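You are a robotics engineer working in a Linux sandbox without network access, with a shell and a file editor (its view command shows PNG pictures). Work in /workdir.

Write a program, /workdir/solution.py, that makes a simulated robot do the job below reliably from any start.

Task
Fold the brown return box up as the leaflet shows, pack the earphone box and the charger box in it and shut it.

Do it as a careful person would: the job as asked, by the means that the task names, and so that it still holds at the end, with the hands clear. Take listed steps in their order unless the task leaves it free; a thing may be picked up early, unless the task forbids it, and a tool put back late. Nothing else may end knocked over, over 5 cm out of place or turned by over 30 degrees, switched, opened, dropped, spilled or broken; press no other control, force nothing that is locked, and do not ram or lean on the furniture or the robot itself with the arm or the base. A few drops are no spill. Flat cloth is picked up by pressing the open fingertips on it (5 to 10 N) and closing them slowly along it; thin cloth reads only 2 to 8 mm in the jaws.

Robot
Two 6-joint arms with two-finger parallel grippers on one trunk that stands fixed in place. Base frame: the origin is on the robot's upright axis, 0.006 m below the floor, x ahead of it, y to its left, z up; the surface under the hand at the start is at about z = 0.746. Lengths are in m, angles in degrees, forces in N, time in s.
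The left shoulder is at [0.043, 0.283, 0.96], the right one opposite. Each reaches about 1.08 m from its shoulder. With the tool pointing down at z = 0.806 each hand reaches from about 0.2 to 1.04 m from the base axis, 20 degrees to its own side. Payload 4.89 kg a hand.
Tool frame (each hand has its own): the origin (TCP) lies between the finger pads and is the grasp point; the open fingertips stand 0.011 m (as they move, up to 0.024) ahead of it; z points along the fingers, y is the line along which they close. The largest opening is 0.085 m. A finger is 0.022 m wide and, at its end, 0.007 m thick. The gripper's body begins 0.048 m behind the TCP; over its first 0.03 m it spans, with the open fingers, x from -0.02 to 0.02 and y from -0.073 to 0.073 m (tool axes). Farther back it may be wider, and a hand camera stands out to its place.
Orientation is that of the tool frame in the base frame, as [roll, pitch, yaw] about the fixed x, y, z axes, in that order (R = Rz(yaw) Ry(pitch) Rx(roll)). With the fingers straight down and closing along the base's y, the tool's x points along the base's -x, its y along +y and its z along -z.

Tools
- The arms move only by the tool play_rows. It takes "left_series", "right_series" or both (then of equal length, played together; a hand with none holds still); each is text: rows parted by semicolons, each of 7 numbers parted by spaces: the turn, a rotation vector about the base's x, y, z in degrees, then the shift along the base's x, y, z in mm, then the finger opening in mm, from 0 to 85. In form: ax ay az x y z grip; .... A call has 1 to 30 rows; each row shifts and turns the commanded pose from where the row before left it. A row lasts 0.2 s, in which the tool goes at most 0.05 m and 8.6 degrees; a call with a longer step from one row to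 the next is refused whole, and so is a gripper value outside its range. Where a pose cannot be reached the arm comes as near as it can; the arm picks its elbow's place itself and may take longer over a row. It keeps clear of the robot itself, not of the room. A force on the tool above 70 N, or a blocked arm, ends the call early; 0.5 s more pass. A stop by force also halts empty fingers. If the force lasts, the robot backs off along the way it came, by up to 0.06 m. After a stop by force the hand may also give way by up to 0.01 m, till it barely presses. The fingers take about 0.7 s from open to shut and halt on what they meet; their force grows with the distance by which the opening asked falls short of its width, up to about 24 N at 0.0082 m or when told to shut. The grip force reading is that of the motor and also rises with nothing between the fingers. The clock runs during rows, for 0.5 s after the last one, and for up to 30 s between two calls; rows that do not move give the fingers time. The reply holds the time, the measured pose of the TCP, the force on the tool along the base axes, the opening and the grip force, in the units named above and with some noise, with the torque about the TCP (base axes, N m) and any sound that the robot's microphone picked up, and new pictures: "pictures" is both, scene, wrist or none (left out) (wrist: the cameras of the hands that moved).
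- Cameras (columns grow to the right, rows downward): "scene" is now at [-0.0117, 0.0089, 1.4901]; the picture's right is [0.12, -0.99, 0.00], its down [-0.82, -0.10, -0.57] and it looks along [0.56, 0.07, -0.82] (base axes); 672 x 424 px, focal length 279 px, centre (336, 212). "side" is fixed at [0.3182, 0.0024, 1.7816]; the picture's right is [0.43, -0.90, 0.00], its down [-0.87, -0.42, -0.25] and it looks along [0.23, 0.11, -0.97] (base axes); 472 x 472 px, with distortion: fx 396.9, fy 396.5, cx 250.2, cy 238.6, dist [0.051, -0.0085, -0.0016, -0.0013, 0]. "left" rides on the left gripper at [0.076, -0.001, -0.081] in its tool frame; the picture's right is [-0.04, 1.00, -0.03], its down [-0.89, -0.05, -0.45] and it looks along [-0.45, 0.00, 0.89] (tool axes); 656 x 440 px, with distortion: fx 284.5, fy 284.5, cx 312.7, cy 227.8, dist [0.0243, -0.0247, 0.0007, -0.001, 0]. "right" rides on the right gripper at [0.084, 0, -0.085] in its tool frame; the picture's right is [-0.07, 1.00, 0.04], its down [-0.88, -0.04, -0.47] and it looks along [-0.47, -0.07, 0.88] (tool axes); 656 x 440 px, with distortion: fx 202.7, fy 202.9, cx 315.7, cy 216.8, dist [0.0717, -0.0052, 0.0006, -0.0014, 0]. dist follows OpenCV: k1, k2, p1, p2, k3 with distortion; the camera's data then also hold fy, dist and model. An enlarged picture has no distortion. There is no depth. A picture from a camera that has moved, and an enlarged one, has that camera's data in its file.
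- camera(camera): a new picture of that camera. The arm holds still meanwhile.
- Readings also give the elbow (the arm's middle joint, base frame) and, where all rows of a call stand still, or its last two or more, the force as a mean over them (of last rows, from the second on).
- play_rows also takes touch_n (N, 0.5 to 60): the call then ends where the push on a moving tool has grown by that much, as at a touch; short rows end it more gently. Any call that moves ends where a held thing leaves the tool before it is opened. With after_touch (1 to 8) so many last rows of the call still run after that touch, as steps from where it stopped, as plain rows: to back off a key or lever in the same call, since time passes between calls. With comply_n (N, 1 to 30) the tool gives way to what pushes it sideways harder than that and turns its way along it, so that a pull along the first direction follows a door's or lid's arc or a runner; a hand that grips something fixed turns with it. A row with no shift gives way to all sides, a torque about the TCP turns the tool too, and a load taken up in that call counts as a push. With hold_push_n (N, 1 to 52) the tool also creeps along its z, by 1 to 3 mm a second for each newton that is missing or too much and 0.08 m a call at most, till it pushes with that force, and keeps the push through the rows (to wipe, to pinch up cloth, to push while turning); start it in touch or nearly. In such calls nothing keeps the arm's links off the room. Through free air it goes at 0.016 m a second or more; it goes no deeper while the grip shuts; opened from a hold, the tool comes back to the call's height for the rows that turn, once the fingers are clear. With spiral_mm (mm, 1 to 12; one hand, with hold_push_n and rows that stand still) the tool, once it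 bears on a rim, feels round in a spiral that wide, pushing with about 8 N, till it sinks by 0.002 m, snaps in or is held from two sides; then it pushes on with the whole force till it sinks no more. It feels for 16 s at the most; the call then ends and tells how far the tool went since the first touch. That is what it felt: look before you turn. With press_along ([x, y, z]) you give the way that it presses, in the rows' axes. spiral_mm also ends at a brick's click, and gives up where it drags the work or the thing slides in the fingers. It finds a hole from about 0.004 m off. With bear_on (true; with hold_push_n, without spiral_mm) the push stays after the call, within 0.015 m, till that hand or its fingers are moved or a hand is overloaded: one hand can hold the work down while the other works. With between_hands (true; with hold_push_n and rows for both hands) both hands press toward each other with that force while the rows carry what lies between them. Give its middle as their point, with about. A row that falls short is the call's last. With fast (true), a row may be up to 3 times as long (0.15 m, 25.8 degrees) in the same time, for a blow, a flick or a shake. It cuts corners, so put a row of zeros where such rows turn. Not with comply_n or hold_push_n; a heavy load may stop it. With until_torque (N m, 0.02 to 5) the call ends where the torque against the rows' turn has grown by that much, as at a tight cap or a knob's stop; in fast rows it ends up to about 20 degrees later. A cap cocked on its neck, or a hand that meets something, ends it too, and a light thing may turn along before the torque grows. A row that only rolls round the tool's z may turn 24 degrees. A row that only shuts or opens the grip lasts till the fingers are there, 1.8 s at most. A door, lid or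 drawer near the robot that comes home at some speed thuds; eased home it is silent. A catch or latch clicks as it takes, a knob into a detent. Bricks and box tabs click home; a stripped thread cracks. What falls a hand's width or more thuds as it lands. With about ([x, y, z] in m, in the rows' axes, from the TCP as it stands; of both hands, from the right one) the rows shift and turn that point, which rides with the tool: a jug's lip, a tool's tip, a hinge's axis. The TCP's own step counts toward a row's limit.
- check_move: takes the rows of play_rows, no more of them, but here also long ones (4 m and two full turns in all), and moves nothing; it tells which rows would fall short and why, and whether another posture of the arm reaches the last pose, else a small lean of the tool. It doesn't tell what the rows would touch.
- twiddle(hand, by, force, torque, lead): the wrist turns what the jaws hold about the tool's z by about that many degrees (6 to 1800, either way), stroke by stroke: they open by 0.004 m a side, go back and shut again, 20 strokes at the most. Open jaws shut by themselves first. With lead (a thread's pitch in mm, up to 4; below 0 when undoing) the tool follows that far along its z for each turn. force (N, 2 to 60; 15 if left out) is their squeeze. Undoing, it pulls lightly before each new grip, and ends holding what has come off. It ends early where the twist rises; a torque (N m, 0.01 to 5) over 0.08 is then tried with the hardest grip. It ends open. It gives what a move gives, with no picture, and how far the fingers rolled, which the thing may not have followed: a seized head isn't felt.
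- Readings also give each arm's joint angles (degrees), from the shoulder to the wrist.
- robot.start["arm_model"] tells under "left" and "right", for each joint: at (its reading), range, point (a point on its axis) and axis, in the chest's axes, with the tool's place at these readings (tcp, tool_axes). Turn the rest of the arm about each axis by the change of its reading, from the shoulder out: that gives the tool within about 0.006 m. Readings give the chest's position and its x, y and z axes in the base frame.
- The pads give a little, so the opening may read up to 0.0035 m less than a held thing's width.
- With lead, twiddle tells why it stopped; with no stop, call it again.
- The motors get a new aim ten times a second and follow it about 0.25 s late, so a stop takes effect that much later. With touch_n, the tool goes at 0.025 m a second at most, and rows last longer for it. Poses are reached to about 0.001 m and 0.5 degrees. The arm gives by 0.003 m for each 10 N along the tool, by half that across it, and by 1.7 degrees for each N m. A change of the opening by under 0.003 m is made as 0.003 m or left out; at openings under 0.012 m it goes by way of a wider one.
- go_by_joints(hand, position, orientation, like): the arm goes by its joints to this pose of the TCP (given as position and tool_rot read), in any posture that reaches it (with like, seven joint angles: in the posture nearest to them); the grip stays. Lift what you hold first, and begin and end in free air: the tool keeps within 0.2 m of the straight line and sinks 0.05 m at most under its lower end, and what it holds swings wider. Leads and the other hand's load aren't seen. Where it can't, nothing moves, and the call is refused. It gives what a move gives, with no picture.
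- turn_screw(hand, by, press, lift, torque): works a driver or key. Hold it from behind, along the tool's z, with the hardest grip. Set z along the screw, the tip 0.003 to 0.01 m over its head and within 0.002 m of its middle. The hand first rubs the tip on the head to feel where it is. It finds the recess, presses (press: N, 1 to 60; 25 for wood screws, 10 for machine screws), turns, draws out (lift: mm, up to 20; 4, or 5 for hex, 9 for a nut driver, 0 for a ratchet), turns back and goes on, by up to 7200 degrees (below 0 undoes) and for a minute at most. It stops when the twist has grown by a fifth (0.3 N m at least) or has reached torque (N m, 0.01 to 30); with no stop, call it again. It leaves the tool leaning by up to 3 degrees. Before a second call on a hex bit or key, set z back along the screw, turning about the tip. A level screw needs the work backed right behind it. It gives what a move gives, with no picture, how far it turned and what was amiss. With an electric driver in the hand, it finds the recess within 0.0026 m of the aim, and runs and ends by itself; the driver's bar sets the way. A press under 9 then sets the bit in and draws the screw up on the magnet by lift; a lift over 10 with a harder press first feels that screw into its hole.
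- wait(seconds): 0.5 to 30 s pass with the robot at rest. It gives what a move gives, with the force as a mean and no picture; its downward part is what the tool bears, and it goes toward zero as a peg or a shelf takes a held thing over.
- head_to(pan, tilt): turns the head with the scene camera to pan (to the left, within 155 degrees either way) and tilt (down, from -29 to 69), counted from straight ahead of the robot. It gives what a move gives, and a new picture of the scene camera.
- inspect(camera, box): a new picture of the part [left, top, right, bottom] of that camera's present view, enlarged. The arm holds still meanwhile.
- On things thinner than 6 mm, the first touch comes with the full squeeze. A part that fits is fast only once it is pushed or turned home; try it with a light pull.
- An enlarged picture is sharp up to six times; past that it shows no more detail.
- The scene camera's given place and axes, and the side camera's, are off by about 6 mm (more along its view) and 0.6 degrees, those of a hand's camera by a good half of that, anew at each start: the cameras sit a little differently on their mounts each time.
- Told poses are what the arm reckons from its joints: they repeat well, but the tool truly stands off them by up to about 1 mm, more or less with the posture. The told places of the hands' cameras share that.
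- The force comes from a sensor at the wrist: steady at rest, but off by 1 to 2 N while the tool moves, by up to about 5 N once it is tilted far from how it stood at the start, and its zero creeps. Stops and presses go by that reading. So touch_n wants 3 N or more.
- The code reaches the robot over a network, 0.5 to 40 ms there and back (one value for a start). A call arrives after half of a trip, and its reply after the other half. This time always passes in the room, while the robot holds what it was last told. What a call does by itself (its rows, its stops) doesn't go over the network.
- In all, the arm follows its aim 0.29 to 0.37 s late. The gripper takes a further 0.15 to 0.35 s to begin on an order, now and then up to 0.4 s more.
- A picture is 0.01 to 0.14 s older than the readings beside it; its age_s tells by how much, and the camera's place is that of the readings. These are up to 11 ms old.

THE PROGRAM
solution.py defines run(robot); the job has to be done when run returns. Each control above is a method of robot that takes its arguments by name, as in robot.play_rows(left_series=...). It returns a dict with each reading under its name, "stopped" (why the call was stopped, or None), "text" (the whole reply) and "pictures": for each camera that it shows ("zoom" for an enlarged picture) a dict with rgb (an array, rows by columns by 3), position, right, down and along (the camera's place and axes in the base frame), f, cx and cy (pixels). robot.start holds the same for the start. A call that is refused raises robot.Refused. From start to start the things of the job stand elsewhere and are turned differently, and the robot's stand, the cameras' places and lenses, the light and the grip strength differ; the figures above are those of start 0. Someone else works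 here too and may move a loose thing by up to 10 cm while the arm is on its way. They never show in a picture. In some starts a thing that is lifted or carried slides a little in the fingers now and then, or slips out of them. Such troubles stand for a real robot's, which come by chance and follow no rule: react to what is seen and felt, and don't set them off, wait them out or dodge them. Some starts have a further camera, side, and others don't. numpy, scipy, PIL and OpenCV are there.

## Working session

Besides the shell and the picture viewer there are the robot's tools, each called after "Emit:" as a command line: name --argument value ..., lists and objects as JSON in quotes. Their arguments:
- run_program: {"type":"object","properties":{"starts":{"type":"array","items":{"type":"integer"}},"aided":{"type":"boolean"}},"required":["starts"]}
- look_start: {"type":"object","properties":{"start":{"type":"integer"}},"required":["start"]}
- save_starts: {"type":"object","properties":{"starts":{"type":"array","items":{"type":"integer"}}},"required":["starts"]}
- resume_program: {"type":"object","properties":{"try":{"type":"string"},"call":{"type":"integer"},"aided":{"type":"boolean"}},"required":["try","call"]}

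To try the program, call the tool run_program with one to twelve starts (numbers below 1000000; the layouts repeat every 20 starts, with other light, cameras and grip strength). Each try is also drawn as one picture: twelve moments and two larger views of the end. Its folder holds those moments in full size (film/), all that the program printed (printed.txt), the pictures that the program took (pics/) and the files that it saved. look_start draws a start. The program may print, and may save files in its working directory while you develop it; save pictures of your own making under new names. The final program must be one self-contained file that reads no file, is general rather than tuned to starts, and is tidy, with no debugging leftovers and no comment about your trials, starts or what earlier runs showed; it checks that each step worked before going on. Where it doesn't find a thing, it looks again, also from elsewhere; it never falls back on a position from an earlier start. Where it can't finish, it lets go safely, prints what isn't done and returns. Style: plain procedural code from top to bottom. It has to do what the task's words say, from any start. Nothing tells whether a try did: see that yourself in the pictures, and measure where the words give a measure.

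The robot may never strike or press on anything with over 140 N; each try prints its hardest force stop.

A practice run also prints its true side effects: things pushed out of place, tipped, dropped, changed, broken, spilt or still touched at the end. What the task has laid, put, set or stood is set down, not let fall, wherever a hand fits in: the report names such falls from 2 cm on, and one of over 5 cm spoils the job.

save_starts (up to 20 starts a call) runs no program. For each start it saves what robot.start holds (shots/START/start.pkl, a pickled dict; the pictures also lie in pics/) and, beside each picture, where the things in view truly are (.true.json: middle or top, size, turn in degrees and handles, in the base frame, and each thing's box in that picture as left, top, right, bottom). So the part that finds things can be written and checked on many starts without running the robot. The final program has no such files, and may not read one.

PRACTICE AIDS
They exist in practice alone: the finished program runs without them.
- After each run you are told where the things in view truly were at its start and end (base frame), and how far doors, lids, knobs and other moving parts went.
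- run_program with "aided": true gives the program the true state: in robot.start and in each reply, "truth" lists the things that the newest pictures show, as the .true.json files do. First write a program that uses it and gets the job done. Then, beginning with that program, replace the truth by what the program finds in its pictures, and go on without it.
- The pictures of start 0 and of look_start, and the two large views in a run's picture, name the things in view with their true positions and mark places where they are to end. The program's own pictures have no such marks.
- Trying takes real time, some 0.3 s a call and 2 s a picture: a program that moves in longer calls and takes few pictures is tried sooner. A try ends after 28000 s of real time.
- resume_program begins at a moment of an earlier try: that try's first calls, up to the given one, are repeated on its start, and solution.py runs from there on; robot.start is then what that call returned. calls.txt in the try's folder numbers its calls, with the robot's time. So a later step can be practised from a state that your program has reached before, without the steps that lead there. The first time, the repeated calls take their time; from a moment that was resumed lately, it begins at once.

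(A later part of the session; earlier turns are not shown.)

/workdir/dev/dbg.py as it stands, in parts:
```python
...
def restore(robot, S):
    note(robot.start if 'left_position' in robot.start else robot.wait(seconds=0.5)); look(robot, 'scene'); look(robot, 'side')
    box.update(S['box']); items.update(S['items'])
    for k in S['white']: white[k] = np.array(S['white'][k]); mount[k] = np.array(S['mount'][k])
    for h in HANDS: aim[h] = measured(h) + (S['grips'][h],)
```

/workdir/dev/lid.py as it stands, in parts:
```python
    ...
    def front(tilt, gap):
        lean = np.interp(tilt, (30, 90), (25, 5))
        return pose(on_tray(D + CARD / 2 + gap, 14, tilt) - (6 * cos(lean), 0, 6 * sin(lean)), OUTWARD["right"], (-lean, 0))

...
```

Emit:
run_program --starts '[8,17]' --aided true

```text
start 8: the program ran to its end; ended at 608 s after 264 calls; force stops 0; side effects: none; picture: runs/037_start8/film.png
truly, at the start (base frame, m): brown return box middle [0.469, 0.06, 0.737], turned -125.0 degrees; earphone box middle [0.514, 0.327, 0.745], turned -156.0 degrees; brown return box inside top [0.471, 0.059, 0.739], turned -125.0 degrees; charger box middle [0.463, -0.217, 0.744], turned 28.0 degrees; brown return box right lid wing middle [0.585, -0.149, 0.737], turned to 0.0 degrees (shut 90.0, open 0.0); brown return box right back ear middle [0.489, -0.096, 0.737], turned to 0.0 degrees (shut 90.0, open 0.0); brown return box left front ear middle [0.449, 0.217, 0.737], turned to -0.0 degrees (shut 90.0, open 0.0); brown return box lid middle [0.643, -0.059, 0.737], turned to 0.0 degrees (shut 90.0, open 0.0); brown return box left side middle [0.536, 0.157, 0.737], turned to -0.0 degrees (shut 90.0, open 0.0); brown return box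 back wall middle [0.558, -0.001, 0.737], turned to -0.0 degrees (shut 90.0, open 0.0); brown return box right side middle [0.402, -0.037, 0.737], turned to -0.0 degrees (shut 90.0, open 0.0); brown return box lid flap middle [0.724, -0.115, 0.737], turned to 0.0 degrees (shut 90.0, open 0.0); brown return box front wall middle [0.38, 0.122, 0.737], turned to -0.0 degrees (shut 90.0, open 0.0); brown return box wall top middle [0.353, 0.14, 0.737], turned to -0.0 degrees (shut 90.0, open 0.0); brown return box inner wall middle [0.327, 0.158, 0.737], turned to 0.0 degrees (shut 90.0, open 0.0); brown return box left back ear middle [0.622, 0.098, 0.737], turned to 0.0 degrees (shut 90.0, open 0.0)
truly, at the end (base frame, m): brown return box middle [0.543, -0.044, 0.737], turned -82.0 degrees; earphone box middle [0.514, 0.327, 0.745], turned -156.0 degrees; brown return box inside top [0.545, -0.044, 0.739], turned -82.0 degrees; charger box middle [0.463, -0.217, 0.744], turned 28.0 degrees; teal t-shirt middle [0.574, -0.553, 0.776], its own corners (two of the hem, then the upper outer ends) [[0.566, -0.517, 0.741], [0.55, -0.539, 0.741], [0.584, -0.627, 0.741], [0.519, -0.446, 0.741]], the middle of its top edge [0.609, -0.502, 0.743], 19% lying open; green lead middle [0.472, 0.616, 0.738]; returns basket middle [0.57, -0.546, 0.758], turned -97.0 degrees; green plug middle [0.608, 0.579, 0.741], turned -83.0 degrees; brown return box right front ear middle [0.474, -0.114, 0.767], turned to 84.2 degrees (shut 90.0, open 0.0); brown return box right side middle [0.556, -0.133, 0.766], turned to 88.1 degrees (shut 90.0, open 0.0); brown return box inner wall middle [0.413, -0.063, 0.789], turned to 83.7 degrees (shut 90.0, open 0.0); green plug middle [0.591,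 0.65, 0.741], turned -99.0 degrees; brown return box wall top middle [0.408, -0.064, 0.76], turned to 1.3 degrees (shut 90.0, open 0.0); brown return box front wall middle [0.438, -0.059, 0.748], turned to 21.3 degrees (shut 90.0, open 0.0); brown return box left side middle [0.53, 0.046, 0.766], turned to 84.1 degrees (shut 90.0, open 0.0)
truly, parts that move: brown return box right lid wing turns from 90 (shut) to 0 (open) degrees: 0 at the start, 0 to 0.2 on the way, 0.2 at the end; brown return box right back ear turns from 90 (shut) to 0 (open) degrees: 0 at the start, -75.8 to 162.6 on the way, 87.2 at the end; brown return box left front ear turns from 90 (shut) to 0 (open) degrees: -0 at the start, -75.9 to 154.8 on the way, 83 at the end; brown return box lid turns from 90 (shut) to 0 (open) degrees: 0 at the start, -0.6 to 0.3 on the way, 0 at the end; brown return box left side turns from 90 (shut) to 0 (open) degrees: -0 at the start, -0 to 160.4 on the way, 84.1 at the end; brown return box back wall turns from 90 (shut) to 0 (open) degrees: -0 at the start, -1.9 to 0.1 on the way, -0 at the end; brown return box right side turns from 90 (shut) to 0 (open) degrees: -0 at the start, -0 to 160.5 on the way, 88.1 at the end; brown return box lid flap turns from 90 (shut) to 0 (open) degrees: 0 at the start, 0 to 0.5 on the way, 0.4 at the end

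start 17: the program ran to its end; ended at 791 s after 336 calls; force stops 0; side effects: none; picture: runs/037_start17/film.png
truly, at the start (base frame, m): brown return box middle [0.506, -0.069, 0.751], turned -124.0 degrees; earphone box middle [0.501, 0.235, 0.759], turned 0.0 degrees; brown return box inside top [0.507, -0.07, 0.753], turned -124.0 degrees; charger box middle [0.399, -0.236, 0.759], turned -144.0 degrees; leaflet middle [0.955, 0.19, 0.882], turned -89.0 degrees; brown return box lid flap middle [0.738, -0.227, 0.751], turned to 0.0 degrees (shut 90.0, open 0.0); brown return box right lid wing middle [0.605, -0.268, 0.751], turned to 0.0 degrees (shut 90.0, open 0.0); brown return box lid middle [0.664, -0.177, 0.751], turned to 0.0 degrees (shut 90.0, open 0.0); brown return box right back ear middle [0.519, -0.222, 0.751], turned to 0.0 degrees (shut 90.0, open 0.0); green plug middle [0.642, 0.575, 0.755], turned -87.0 degrees; brown return box back wall middle [0.587, -0.124, 0.751], turned to -0.0 degrees (shut 90.0, open 0.0); brown return box left lid wing middle [0.728, -0.089, 0.751], turned to 0.0 degrees (shut 90.0, open 0.0); brown return box left side middle [0.573, 0.03, 0.751], turned to 0.0 degrees (shut 90.0, open 0.0); brown return box left front ear middle [0.489, 0.087, 0.751], turned to -0.0 degrees (shut 90.0, open 0.0); teal t-shirt middle [0.587, -0.621, 0.789], its own corners (two of the hem, then the upper outer ends) [[0.579, -0.586, 0.755], [0.562, -0.608, 0.755], [0.596, -0.696, 0.754], [0.531, -0.515, 0.754]], the middle of its top edge [0.621, -0.571, 0.757], 19% lying open; folded orange t-shirt middle [0.869, -0.633, 0.81], turned -97.0 degrees
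truly, at the end (base frame, m): brown return box middle [0.416, 0.033, 0.751], turned -100.0 degrees; earphone box middle [0.427, 0.078, 0.762], turned -99.0 degrees; brown return box inside top [0.418, 0.033, 0.753], turned -100.0 degrees; charger box middle [0.416, 0.013, 0.762], turned -100.0 degrees; green lead middle [0.502, 0.578, 0.752]; brown return box left lid wing middle [0.501, 0.109, 0.855], turned to 92.9 degrees (shut 90.0, open 0.0); brown return box left side middle [0.432, 0.127, 0.776], turned to 89.3 degrees (shut 90.0, open 0.0); teal t-shirt middle [0.587, -0.621, 0.789], its own corners (two of the hem, then the upper outer ends) [[0.579, -0.586, 0.755], [0.562, -0.608, 0.755], [0.596, -0.696, 0.754], [0.531, -0.515, 0.754]], the middle of its top edge [0.621, -0.571, 0.757], 19% lying open; brown return box right lid wing middle [0.472, -0.066, 0.855], turned to 93.4 degrees (shut 90.0, open 0.0); brown return box left front ear middle [0.358, 0.107, 0.777], turned to 89.6 degrees (shut 90.0, open 0.0); returns basket middle [0.583, -0.615, 0.771], turned -97.0 degrees; brown return box lid flap middle [0.477, 0.023, 0.939], turned to 27.0 degrees (shut 90.0, open 0.0); green plug middle [0.642, 0.575, 0.755], turned -87.0 degrees; brown return box left back ear middle [0.498, 0.087, 0.777], turned to 86.8 degrees (shut 90.0, open 0.0); brown return box right side middle [0.401, -0.06, 0.776], turned to 89.3 degrees (shut 90.0, open 0.0); brown return box wall top middle [0.347, 0.045, 0.801], turned to 89.1 degrees (shut 90.0, open 0.0)
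truly, parts that move: brown return box lid flap turns from 90 (shut) to 0 (open) degrees: 0 at the start, 0 to 76.2 on the way, 27 at the end; brown return box right lid wing turns from 90 (shut) to 0 (open) degrees: 0 at the start, 0 to 172 on the way, 93.4 at the end; brown return box lid turns from 90 (shut) to 0 (open) degrees: 0 at the start, -1.8 to 90.7 on the way, 68 at the end; brown return box right back ear turns from 90 (shut) to 0 (open) degrees: 0 at the start, -75.1 to 159.5 on the way, 89.2 at the end; brown return box back wall turns from 90 (shut) to 0 (open) degrees: -0 at the start, -0.4 to 90.5 on the way, 84.2 at the end; brown return box left lid wing turns from 90 (shut) to 0 (open) degrees: 0 at the start, 0 to 171.3 on the way, 92.9 at the end; brown return box left side turns from 90 (shut) to 0 (open) degrees: 0 at the start, 0 to 159.2 on the way, 89.3 at the end; brown return box left front ear turns from 90 (shut) to 0 (open) degrees: -0 at the start, -72.4 to 154.8 on the way, 89.6 at the end
```

```bash
cd /workdir
cat > dev/lg.sh <<'E'
# usage: lg.sh NNN_startS [from-pattern] [to-pattern]
cd /workdir; sed -n "/${2:-.}/,/${3:-ZZZZ}/p" runs/$1*/log.txt | sed -E 's/ w 0.0//g; s/\[ +/[/g; s/ +\]/]/g; s/  +/ /g; s/locate/loc/; s/support/s/; s/moved/mv/; s/ box / /g; s/\. / /g; s/\.\]/]/g' | cut -c1-${W:-170}
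E
sh dev/lg.sh 037_start8 survey TROUBLE | head -60
```

```text
survey 0.99 x=468.3 y=60.7 z=735.8 yaw=-34.5 W=176.5 D=157.0 H=58.9 ear over H=2.3 inner wall over H=-3.0 wing over H=-8.9 flap over H=-8.9 [-3.4 -1 13.7 0.1 0.1 -0.3] [1
=> T [0.9 -0.2 -0.1] -0 0 | est 
 T END [0.9 -0.2 -0.1] -0 0 
SAVED step0 t=56.6
 loc 25 0.99 s 1.00 mv [0.2 -0.2] 0.0 => T [0.7 0.1 -0.1] -0 0 | est 
 find earphone 25 0.1 find earphone 120 0.24 find earphone 520 0.83 s 1.00 => err [-1.5 -0.5 0.4 -0.7 -0.7]
 find charger 25 0 find charger 120 0.15 find charger 520 0.92 s 1.00 => err [-2.4 -0.4 0.3 -0.5 -0.4]
 loc 25 0.84 s 0.84 mv [0 0.3] 0.0 => T [0.7 -0.2 -0.1] -1 0 | est 
squeeze -5.8 floor -1.2 t=83 | l [-0.1 151.5 -0.4] err [0 4 0.8] F [-0 12 1.2]
arc t=88 | l [0.2 120.8 50.2] err [0.2 3.2 3.7] F [-2.1 9.2 9.2]
 loc 25 0.99 s 1.00 mv [-0.3 -1.3] -0.3 => T [1 0.1 -0.1] -0 0 lfe=-38 ls=83 | est ls=83
 shape {'left side': np.float64(83.42928980924266)} [0 -2857 -3216 -3560 -3734 -3597 -3224 -2638 -1641 -506 -323 -1877]
 loc 25 0.99 s 1.00 mv [0.2 -0] 0.0 => T [0.8 0.1 -0.1] -0 0 | est ls=83
 find earphone 25 0.83 s 1.00 => err [-1.4 -0.5 0.4 -0.7 -0.7]
 find charger 25 0.92 s 1.00 => err [-2.4 -0.3 0.4 -0.5 -0.4]
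room: cost 2356 at 467 59 -35 -> 13 at 520 0 -8
slid t=121 | l [10.5 88 18.2] err [0.6 -0.8 0.2] F [-0.5 1 0.1] w 2.9
 loc 25 0.94 s 1.00 mv [0 -0.6] -0.0 => T [1 0.8 -0.1] 0 0 ls=88 | est ls=87
 find earphone 25 0.83 s 1.00 => err [-1.5 -0.6 0.4 -0.7 -0.7]
 find charger 25 0.92 s 1.00 => err [-2.5 -0.3 0.3 -0.5 -0.4]
room: cost 1420 at 520 -1 -8 -> 10 at 480 40 -8
slid t=134 | l [10.5 88.8 18.6] err [0.5 -0 0.6] F [0.1 -0.3 0] w 2.9
 loc 25 0.98 s 1.00 mv [0.3 0.1] 0.3 => T [0.7 0 -0.1] -0 0 lbe=-38 | est ls=87
 loc 25 0.95 s 0.86 mv [0.2 -0.1] -0.0 => T [0.5 0.1 -0.1] -0 0 | est ls=88
squeeze -5.5 floor -1.0 t=162 | r [0.2 -150.8 -0.1] err [0.1 -2.9 0.9] F [-1.2 -12.4 4]
arc t=167 | r [0.7 -119.4 50.7] err [0.6 -1.6 3.7] F [-1.2 -9.1 8.7]
 loc 25 0.98 s 1.00 mv [-0.5 2] 0.4 => T [0.5 0.6 -0.1] 0 0 rfe=-39 | est ls=87 rs=87
 shape {'right side': 90} [-125 -8252 -8278 -8051 -7515 -6728 -5681 -4438 -2913 -1224 0 -503]
 T END [0.5 0.6 -0.1] 0 0 lbe=-38 lfe=-38 ls=87 rfe=-39
SAVED step1 t=191.6
 loc 25 0.9 s 0.86 mv [0.1 0.1] 0.0 => T [0.4 0.6 -0.1] 0 0 rbe=-39 rs=88 | est ls=87 rs=87
 loc 25 0.98 s 1.00 mv [-0.3 -0.4] -0.0 => T [0.9 -0 -0.1] 0 0 lbe=87 lfe=83 | est ls=89 rs=87
 shape {'left back ear': np.float64(86.80941481996919)} [0 -907 -454 -209]
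 shape {'left front ear': np.float64(84.81688984163945)} [0 -1900 -994 -137]
 loc 25 0.95 s 0.92 mv [0 -0.1] -0.0 => T [0.9 0 -0.1] 0 0 | est ls=88 rs=87
 loc 25 0.98 s 1.00 mv [0 0.1] 0.0 => T [0.8 -0.1 -0.1] 0 0 | est ls=89 rs=88
 shape {'right back ear': np.float64(84.54041179961126)} [0 -1302 -263 -133]
 shape {'right front ear': np.float64(84.20045887722674)} [0 -1471 -285 -132]
 T END [0.8 -0.1 -0.1] 0 0 lbe=87 lfe=83 ls=89 rs=89
SAVED step2 t=291.6
 loc 25 0.98 s 0.99 mv [-0.1 0.1] -0.0 => T [1 -0.2 -0.1] 0 0 | est ls=89 rs=88
 find earphone 25 0.83 s 1.00 => err [-1.4 -0.5 0.4 -0.7 -0.7]
 find charger 25 0.92 s 1.00 => err [-2.5 -0.3 0.3 -0.5 -0.4]
room: cost 12731 at 480 42 -7 -> 405 at 420 0 -16
slid t=300 | l [10.4 88.1 18.1] err [0.5 -0.7 0.1] F [-0.1 0.7 0.1] w 2.9
 loc 25 0.98 s 1.00 mv [-0.9 -1.3] 0.2 => T [2.1 0.6 -0.1] -0 0 rbe=88 rfe=84 | est ls=89 rs=88
 find earphone 25 0.84 s 1.00 => err [-1.5 -0.5 0.4 -0.7 -0.7]
 find charger 25 0.92 s 1.00 => err [-2.5 -0.2 0.3 -0.5 -0.4]
room: cost 12895 at 419 -1 -16 -> 43 at 510 -50 8
slid t=314 | l [10.2 88.5 17.8] err [0.3 -0.3 -0.2] F [-0.2 -0.1 0.3] w 2.9
 loc 25 0.96 s 1.00 mv [1.2 0.3] 0.0 => T [0.8 -0.5 -0.1] -0 0 | est ls=88 rs=89
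 loc 25 0.87 s 0.91 mv [0.2 0.2] 0.0 => T [0.6 -0.7 -0.1] -0 0 | est ls=88 rs=89
squeeze -6.8 floor -1.2 t=344 | l [-202.9 -0.2 -0.3] err [-3.6 -0.1 0.9] F [-13.1 -0.1 4.3]
arc t=350 | l [-175.9 -0.7 46.7] err [-2.7 -0.6 4.6] F [-12.3 2.6 12.8]
bent t=370 | l [-50.3 29.7 60.6] err [1.9 -0.1 22.7] F [-4.9 9.1 50.8] | r [59.4 17.1 7.2] err [4.8 -1.1 -0.6] F [9.3 -0.4 29.7]
 T [17 -1.3 -0.1] -0 0 fw=55 iw=109 lfe=94 ls=90 rfe=94 wt=10
 T released [17 -1.3 -0.1] -0 0 fw=27 iw=59 lfe=84 ls=88 rfe=84 wt=1
upright t=380 | l [-50.9 29.7 81] err [-0.9 -0.3 0.5] F [-3.3 3.8 0.8] w 85.1 | r [57.3 18.1 7.3] err [4.1 -1.1 -0.5] F [5.2 -0 31.8]
 T [14.7 -0.2 -0.1] -0 0 fw=71 lfe=87 ls=85 rfe=87 rs=86
rolled t=396 | l [-74.8 28.9 17.5] err [-0.7 -1.1 3.5] F [-4.5 -0.6 9.2] w 60.2 | r [55.8 18.3 7.3] err [2.7 -0.9 -0.5] F [3.7 0.9 29.2]
```

```bash
cd /workdir && sh dev/lg.sh 037_start8 rolled | grep -v find | head -24; echo; sh dev/lg.sh 037_start17 | grep room; sh dev/lg.sh 037_start17 step2 | grep -v -E "slid|room"
```

```text
rolled t=396 | l [-74.8 28.9 17.5] err [-0.7 -1.1 3.5] F [-4.5 -0.6 9.2] w 60.2 | r [55.8 18.3 7.3] err [2.7 -0.9 -0.5] F [3.7 0.9 29.2]
 T [13.7 -0 -0.1] -0 0 fw=57 iw=105 ls=87 rs=89 wt=4
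 lock 28 14
 lock 28 10.7
 lock 28 0
 lock 28 14
 lock 34 14
 lock 34 10.7
 lock 34 0
 lock 34 14
 lock 40 14
 lock 40 10.7
 lock 40 0
 lock 40 14
 loc 25 0.91 s 0.60 mv [-4.6 -0] 0.2 => T [34.6 0.6 -0.1] -0 0 fw=35 iw=66 rfe=84 wt=1 | est ls=83 rs=89 fw=90 iw=90
 shape {'front wall': 90, 'wall top': 90, 'inner wall': 90} [0 -780 -3638 -5379 -5469]
 T END [34.6 0.6 -0.1] -0 0 fw=35 iw=66 rfe=84 rs=88
SAVED step3 t=439.3
 loc 25 0.92 s 0.62 mv [0.2 -0.5] 0.1 => T [34.4 1.1 -0.1] -0 0 lbe=87 lfe=83 ls=84 rbe=87 | est ls=83 rs=89 fw=91 iw=90
tipped t=466 | l [212.6 26.5 6.8] err [1.8 0 -0.8] F [-2.3 2.2 30.2] | r [88.4 0 155.4] err [1.7 -0.1 -0.7] F [-0.2 -0.5 -0.2]
 T [34.4 1.1 -0.1] -0 0 iw=84
 loc 25 0.83 s 0.09 mv [-14.2 10.8] -8.6 locate 120 0.85 support 0.49 moved [-110.6 4.6] -0.5 locate 520 0.87 support 0.37 moved [112.7 -470.8] -32.3 locate 300 0.82 supp
 T [34.4 1.1 -0.1] -0 0 fw=21
 loc 25 0.83 s 0.07 mv [-14.5 11] -8.6 locate 120 0.85 support 0.49 moved [-110.8 4.4] -0.4 locate 520 0.88 support 0.31 moved [116.6 -481.3] -30.0 locate 300 0.82 suppor

room: cost 1709 at 504 -69 -35 -> 2 at 470 -30 -4
room: cost 1050 at 468 -30 -4 -> 2 at 460 -10 4
room: cost 8358 at 459 -8 4 -> 45 at 560 -100 -12
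room: cost 7109 at 559 -99 -12 -> 171 at 420 30 -8
SAVED step2 t=294.0
 loc 25 0.99 s 1.00 mv [-0 -0] 0.0 => T [-0.3 -0.1 -0.5] -0 0 | est ls=83 rs=85
 find earphone 25 0.79 s 1.00 => err [-1 -0.6 -0.2 -0.1 -0.6]
 find charger 25 0.86 s 0.99 => err [-0.7 0.6 -0.1 -0.4 -0.4]
 loc 25 0.98 s 0.99 mv [-0.8 0.6] 0.1 => T [0.8 -0.6 -0.5] -0 0 | est ls=83 rs=85
 find earphone 25 0.79 s 1.00 => err [-1 -0.6 -0.2 -0.1 -0.6]
 find charger 25 0.86 s 1.00 => err [-0.7 0.5 -0 -0.4 -0.3]
 loc 25 0.98 s 0.99 mv [-0.1 1.2] -0.1 => T [1 -0.1 -0.5] 0 0 | est ls=83 rs=85
 loc 25 0.84 s 0.85 mv [0.2 0.3] 0.1 => T [0.8 -0.4 -0.5] 0 0 | est ls=84 rs=85
squeeze -7.2 floor -0.3 t=349 | l [-182.4 -0.5 -1.7] err [-4.6 -0.6 -1.4] F [-12.9 -1.1 0.3]
arc t=355 | l [-160 -0.5 39.3] err [-4.2 -0.5 2.9] F [-14.3 2.1 11.6]
bent t=373 | l [-42.2 29.4 45.9] err [4.4 -0.6 16.4] F [2.4 4.5 40.5] | r [54.5 16.7 6.5] err [5.3 -0.4 -0.6] F [11.9 -3.3 28.5]
 T [6.5 -0.5 -0.5] -1 0 fw=75 iw=111 lfe=92 ls=91 rfe=92 rs=91 wt=11
 T released [5.5 -0.7 -0.5] -1 0 fw=38 iw=59 lfe=84 ls=84 rfe=83 rs=85 wt=4
upright t=383 | l [-45.6 30 73.2] err [-1.1 0 1.2] F [-5.4 -1.3 1.7] w 85.1 | r [52.3 17.4 6.5] err [4.2 -0.4 -0.6] F [8 -3 29.2]
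 T [4.5 -0 -0.5] -1 0 fw=81 lfe=88 rfe=88 rs=83
 STOPPED t=394 stopped in row 6 (left hand): the held thing left the tool; the commanded pose is now the measured one
rolled t=400 | l [-66.6 29.5 13] err [2.3 -0.4 -1] F [6.9 -1.6 -0.7] w 12.5 | r [49.1 18.1 6.3] err [1.3 0.3 -0.8] F [1.1 -2 31.1]
 T [1.4 0.6 -0.5] 0 0 fw=90 iw=123 lfe=90 ls=88 rfe=90 rs=88 wt=50
 lock 28 14
 lock 28 10.7
 lock 28 0
 TEXT t=414 heard: click, click
 lock 28 14
 loc 25 0.97 s 0.98 mv [-2.5 0.3] 0.1 => T [1 -0.2 -0.5] -0 0 iw=90 wt=89 | est ls=89 rs=90 fw=88 iw=90
 shape {'front wall': 90, 'wall top': 90, 'inner wall': 90} [0 -2755 -7186 -11301 -11390]
 T END [1 -0.2 -0.5] -0 0 fw=89 iw=90 lbe=86 lfe=90 ls=89 rs=89 wt=89
SAVED step3 t=428.7
 loc 25 0.95 s 0.92 mv [0 -0] -0.0 => T [0.9 -0.2 -0.5] -0 0 rbe=86 | est ls=89 rs=90 fw=88 iw=90
tipped t=455 | l [198.9 24.8 6.6] err [1.7 0.6 -0.7] F [-3.4 0.5 29] | r [80.6 0.9 148.9] err [-0.3 0.9 3.9] F [-0.1 -2.5 9.3]
 T [72.6 -0.3 72.5] -0 89 bw=89 lbe=90 rfe=90
 loc 25 0.92 s 0.92 mv [0.7 0.1] -0.1 => T [14.2 0.7 42.5] 0 36 bw=36 lbe=86 | est ls=89 rs=90 fw=82 iw=90
 shape {'base': np.float64(35.244552742610395)} [0 -14942 -14649 -13265 -4215 -6365 -22748 -33025 -33506 -33506 -34059 -33820]
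 T lowered [0.2 -0.3 5.5] 0 4 bw=4
 loc 25 0.99 s 0.99 mv [-1.9 -0.1] 0.1 => T [1 0.7 -0.5] -0 0 | est ls=89 rs=90 fw=87 iw=90 bw=6
 T END [1 0.7 -0.5] -0 0 fw=89 iw=90 lbe=86 lfe=90 ls=89 rs=89 wt=89
SAVED step4 t=484.7
 loc 25 0.9 s 0.57 mv [1.5 0.3] 0.0 => T [0.7 -0.5 7.5] -0 6 bw=6 rbe=85 rfe=90 | est ls=86 rs=89 fw=90 iw=90 bw=-0
squeeze -5.8 floor -1.3 t=510 | l [205.4 136.6 -0.5] err [0.4 5 0.8] F [0.3 13.4 0.6]
arc t=515 | l [205.6 115.1 35.4] err [0.6 3.7 4.5] F [-3.3 10.8 9.9]
 loc 25 0.95 s 1.00 mv [-1.2 -0.5] -0.3 => T [0.8 -0.1 -0.5] 0 0 | est ls=89 rs=90 fw=88 iw=90 bw=8 lw=93
 shape {'left wing': np.float64(93.01524333969596)} [0 -3445 -3522 -3518 -3372 -3127 -2750 -2269 -1676 -1016 -230 -259]
 loc 25 0.88 s 0.55 mv [4.1 0.2] -0.2 => T [-2.3 -0.1 10.5] 0 8 bw=8 llw=93 | est ls=85 rs=90 fw=87 iw=90 bw=-1 lw=91
squeeze -6.0 floor -1.5 t=562 | r [205.3 -136.4 -0.8] err [0.5 -4.9 0.7] F [-1.2 -11.8 3.1]
arc t=568 | r [205.4 -115.7 34.6] err [0.6 -4.2 4.1] F [-1.4 -11.8 11.8]
 loc 25 0.95 s 1.00 mv [-3.9 0.3] 0.4 => T [1.4 0.4 -0.5] 0 0 | est ls=89 rs=90 fw=88 iw=90 bw=10 lw=94 rw=93
 shape {'right wing': np.float64(93.24570400491709)} [0 -4373 -4349 -4169 -3886 -3473 -2947 -2319 -1621 -849 -43 -12]
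 loc 25 0.87 s 0.70 mv [14.4 0.1] 0.0 => T [-11.8 -0.5 11.5] -0 10 rlw=94 | est ls=84 rs=89 fw=84 iw=90 bw=10 lw=98 rw=93
TROUBLE the has mv away
 T [-11.8 -0.5 11.5] -0 10 
 loc 25 0.87 s 0.68 mv [2 -0.1] 0.0 => T [-13.8 -0.4 13.5] -0 11 bw=11 | est ls=83 rs=89 fw=81 iw=90 bw=13 lw=99 rw=94
squeeze -19.0 floor -1.8 t=634 | r [293 -41.1 -0.7] err [1 -1.2 1.1] F [3.5 -2.1 3]
arc t=639 | r [281.7 -41.2 24.8] err [5.6 -1.4 5.2] F [15.6 1 6.8]
 loc 25 0.98 s 0.99 mv [-16.4 0.1] -0.1 => T [1.5 0.3 -0.5] 0 0 | est ls=89 rs=90 fw=86 iw=90 bw=12 lw=94 rw=92 f=52
 shape {'flap': 60} [-67 -630 -100 -184 -310 -296 -125 0 -547 -1295 -2205 -3232]
 T END [1.5 0.3 -0.5] 0 0 fw=89 iw=90 lbe=86 lfe=90 ls=89 rs=89 wt=89
SAVED step5 t=662.6
 loc 25 0.98 s 1.00 mv [0 0] -0.0 => T [1.5 0.3 -0.5] 0 0 | est ls=89 rs=90 fw=87 iw=90 bw=13 lw=94 rw=92 f=53
 find earphone 25 0.79 s 1.00 => err [-1 -0.6 -0.2 -0.1 -0.6]
 find earphone 25 0.56 s 1.00 => err [-1 -0.6 -0.2 0 -0.6]
grip 56.4: 9.6 N t=674 | l [50.8 211.4 5.8] err [-0.4 -0.6 -0.2] F [-0.6 0 -0.6] w 58.5
down t=684 | l [4.3 46.6 8.1] err [0 0 0] F [-0.4 -0.6 -0.2] w 58.5
 loc 25 0.96 s 1.00 mv [-0 0.1] -0.0 => T [1.5 0.2 -0.5] 0 0 | est ls=89 rs=90 fw=88 iw=90 bw=12 lw=94 rw=91 f=51
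 find earphone 25 0.67 s 1.00 => err [-0 0.1 0.2 -0.2 -0.6]
 T END [1.5 0.2 -0.5] 0 0 iw=90 lbe=86 lfe=90 ls=89 rlw=94 rs=89 wt=89
SAVED step6 t=690.8
 loc 25 0.96 s 1.00 mv [0.1 -0] 0.0 => T [1.4 0.2 -0.5] 0 0 | est ls=89 rs=90 fw=88 iw=90 bw=12 lw=94 rw=92 f=50
 find charger 25 0.86 s 0.99 => err [-0.7 0.6 -0.1 -0.4 -0.4]
 find charger 25 0.8 s 0.87 => err [-0.8 0.6 -0.1 -0.4 -0.3]
grip 40.6: 7.3 N t=702 | r [16.9 -267.9 5.8] err [0.4 -0.1 -0.2] F [0.6 -0.1 -0.3] w 42.9
down t=712 | r [4.1 -20.3 8.9] err [0 0 0] F [0.6 0.1 1.3] w 42.6
 loc 25 0.93 s 1.00 mv [-0.1 -0] -0.0 => T [1.5 0.2 -0.5] 0 0 | est ls=89 rs=90 fw=87 iw=90 bw=12 lw=94 rw=92 f=50
 find charger 25 0.89 s 1.00 => err [-0.1 -0.2 -0.2 -0.3 -1.1]
 T END [1.5 0.2 -0.5] 0 0 iw=90 lbe=86 lfe=90 ls=89 rlw=94 rs=89 wt=89
SAVED step7 t=718.0
lifted t=726 | l [166.4 88.9 97.1] err [0.2 0.4 -0.1] F [0.3 -1 -1.4] w 3.0
 T [-1.8 1.8 1.5] 0 1 bw=39 l=2 lf=39 llw=96 rbe=85
 loc 25 0.91 s 0.95 mv [-2.8 1.8] -0.2 => T [1.1 0 -0.5] 0 0 bw=31 llw=93 | est ls=89 rs=90 fw=87 iw=90 bw=33 lw=96 rw=92 f=43
 T pinned [1.1 0 -0.5] 0 0 fw=89 rfe=90
back t=751 | l [-66.8 29.6 54.1] err [0 0 -2.1] F [-0.9 -0 19.2] | r [87.4 -68.8 152.4] err [0.1 0.2 -0.3] F [3.5 -4.6 0.8]
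 T [1.1 0 0.5] 0 1 l=8 rbe=89
lid t=754 | l [-66.4 29.7 54.2] err [0.3 0.1 -2.2] F [-1.4 1.1 19] | r [-8 -68.6 114.8] err [0.9 0.4 1.4] F [5.9 -0.5 3.1]
 T [0.9 1 -0.5] 0 0 l=55 lf=34
 T 65 [-0.9 -0.3 -0.5] -1 0 bw=90 l=65 lf=32
 T took [1.2 -1 -0.5] -1 0 l=69 lf=42
 T alone [1.2 -1 -0.5] -1 0 bw=88 lbe=90
 T stop [0.2 -1.1 -0.5] -1 0 bw=90 l=68
flap t=768 | l [-60.3 19.8 81.8] err [-0.3 -0.1 0.5] F [-2 -0.1 0] | r [87.2 19.5 29.3] err [-0.2 -0.6 -0.6] F [2.9 -0.6 1.5]
 T [-0.8 -1.3 -0.5] -2 0 l=78 lf=40
in t=770 | l [-64.8 20.1 60.7] err [0.2 0.3 3.1] F [-0.5 -0.3 6.9] | r [87.1 19.5 29.4] err [-0.2 -0.6 -0.5] F [2.5 -0.4 1.1]
 T [-0.8 -1.3 -0.5] -2 0 l=87 lf=27
 T on lid [-0.8 -1.3 -0.5] -1 0 bw=86 l=82 lf=34
down t=779 | r [-27.4 -68.9 59.7] err [0.6 0.1 3.5] F [-1 -1.6 10.3]
 T [-0.8 -1.3 -0.5] -1 0 l=91 lf=10
 loc 25 0.63 s 0.74 mv [-1.7 -1] -1.2 => T [0.9 -0.2 -0.5] -1 0 lbe=87 lf=27 | est ls=89 rs=90 fw=88 iw=90 bw=95 lw=96 rw=92 f=90 l=90
 T END [0.9 -0.2 -0.5] -1 0 lbe=87 lf=27 lfe=90 llw=93 ls=89 rlw=93 rs=89 wt=89
SAVED step8 t=790.4
```

```bash
cd /workdir && ls dev runs | head -150 && wc -l dev/*.py
```

```text
dev:
begin.py
chroma.py
dbg.py
dims.py
e1.py
e2.py
find.py
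fold.py
g.py
head.py
lg.sh
lib0.py
lid.py
log.sh
mk.sh
motion.py
o1.py
o2.py
o3.py
o4.py
off.py
old
ortho.py
ov.py
pack.py
see.py
sheet.py
sub.py
t.py
t_front.py
tops.py

runs:
002_start6
003_start5
004_start5
005_start5
006_start5
007_start5
008_start25
008_start5
009_start5
010_start15
010_start7
011_start7
012_start4
013_start4
014_start7
015_start7
016_start7
017_start7
018_start7
019_start7
020_start4
020_start7
021_start4
022_start4
023_start4
024_start4
025_start4
026_start4
027_start7
028_start4
029_start0
029_start18
029_start3
029_start8
030_start8
031_start4
032_start4
033_start4
034_start4
035_start14
035_start2
035_start6
035_start7
036_start12
036_start16
036_start17
036_start2
036_start8
036_start9
037_start17
037_start8
   63 dev/begin.py
   20 dev/chroma.py
   41 dev/dbg.py
   18 dev/dims.py
   23 dev/e1.py
   16 dev/e2.py
  227 dev/find.py
  227 dev/fold.py
   19 dev/g.py
   35 dev/head.py
   71 dev/lib0.py
  137 dev/lid.py
  149 dev/motion.py
   15 dev/o1.py
   22 dev/o2.py
   18 dev/o3.py
   19 dev/o4.py
   17 dev/off.py
   21 dev/ortho.py
   20 dev/ov.py
   70 dev/pack.py
  167 dev/see.py
   10 dev/sheet.py
    5 dev/sub.py
    0 dev/t.py
   15 dev/t_front.py
   14 dev/tops.py
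 1459 total
```

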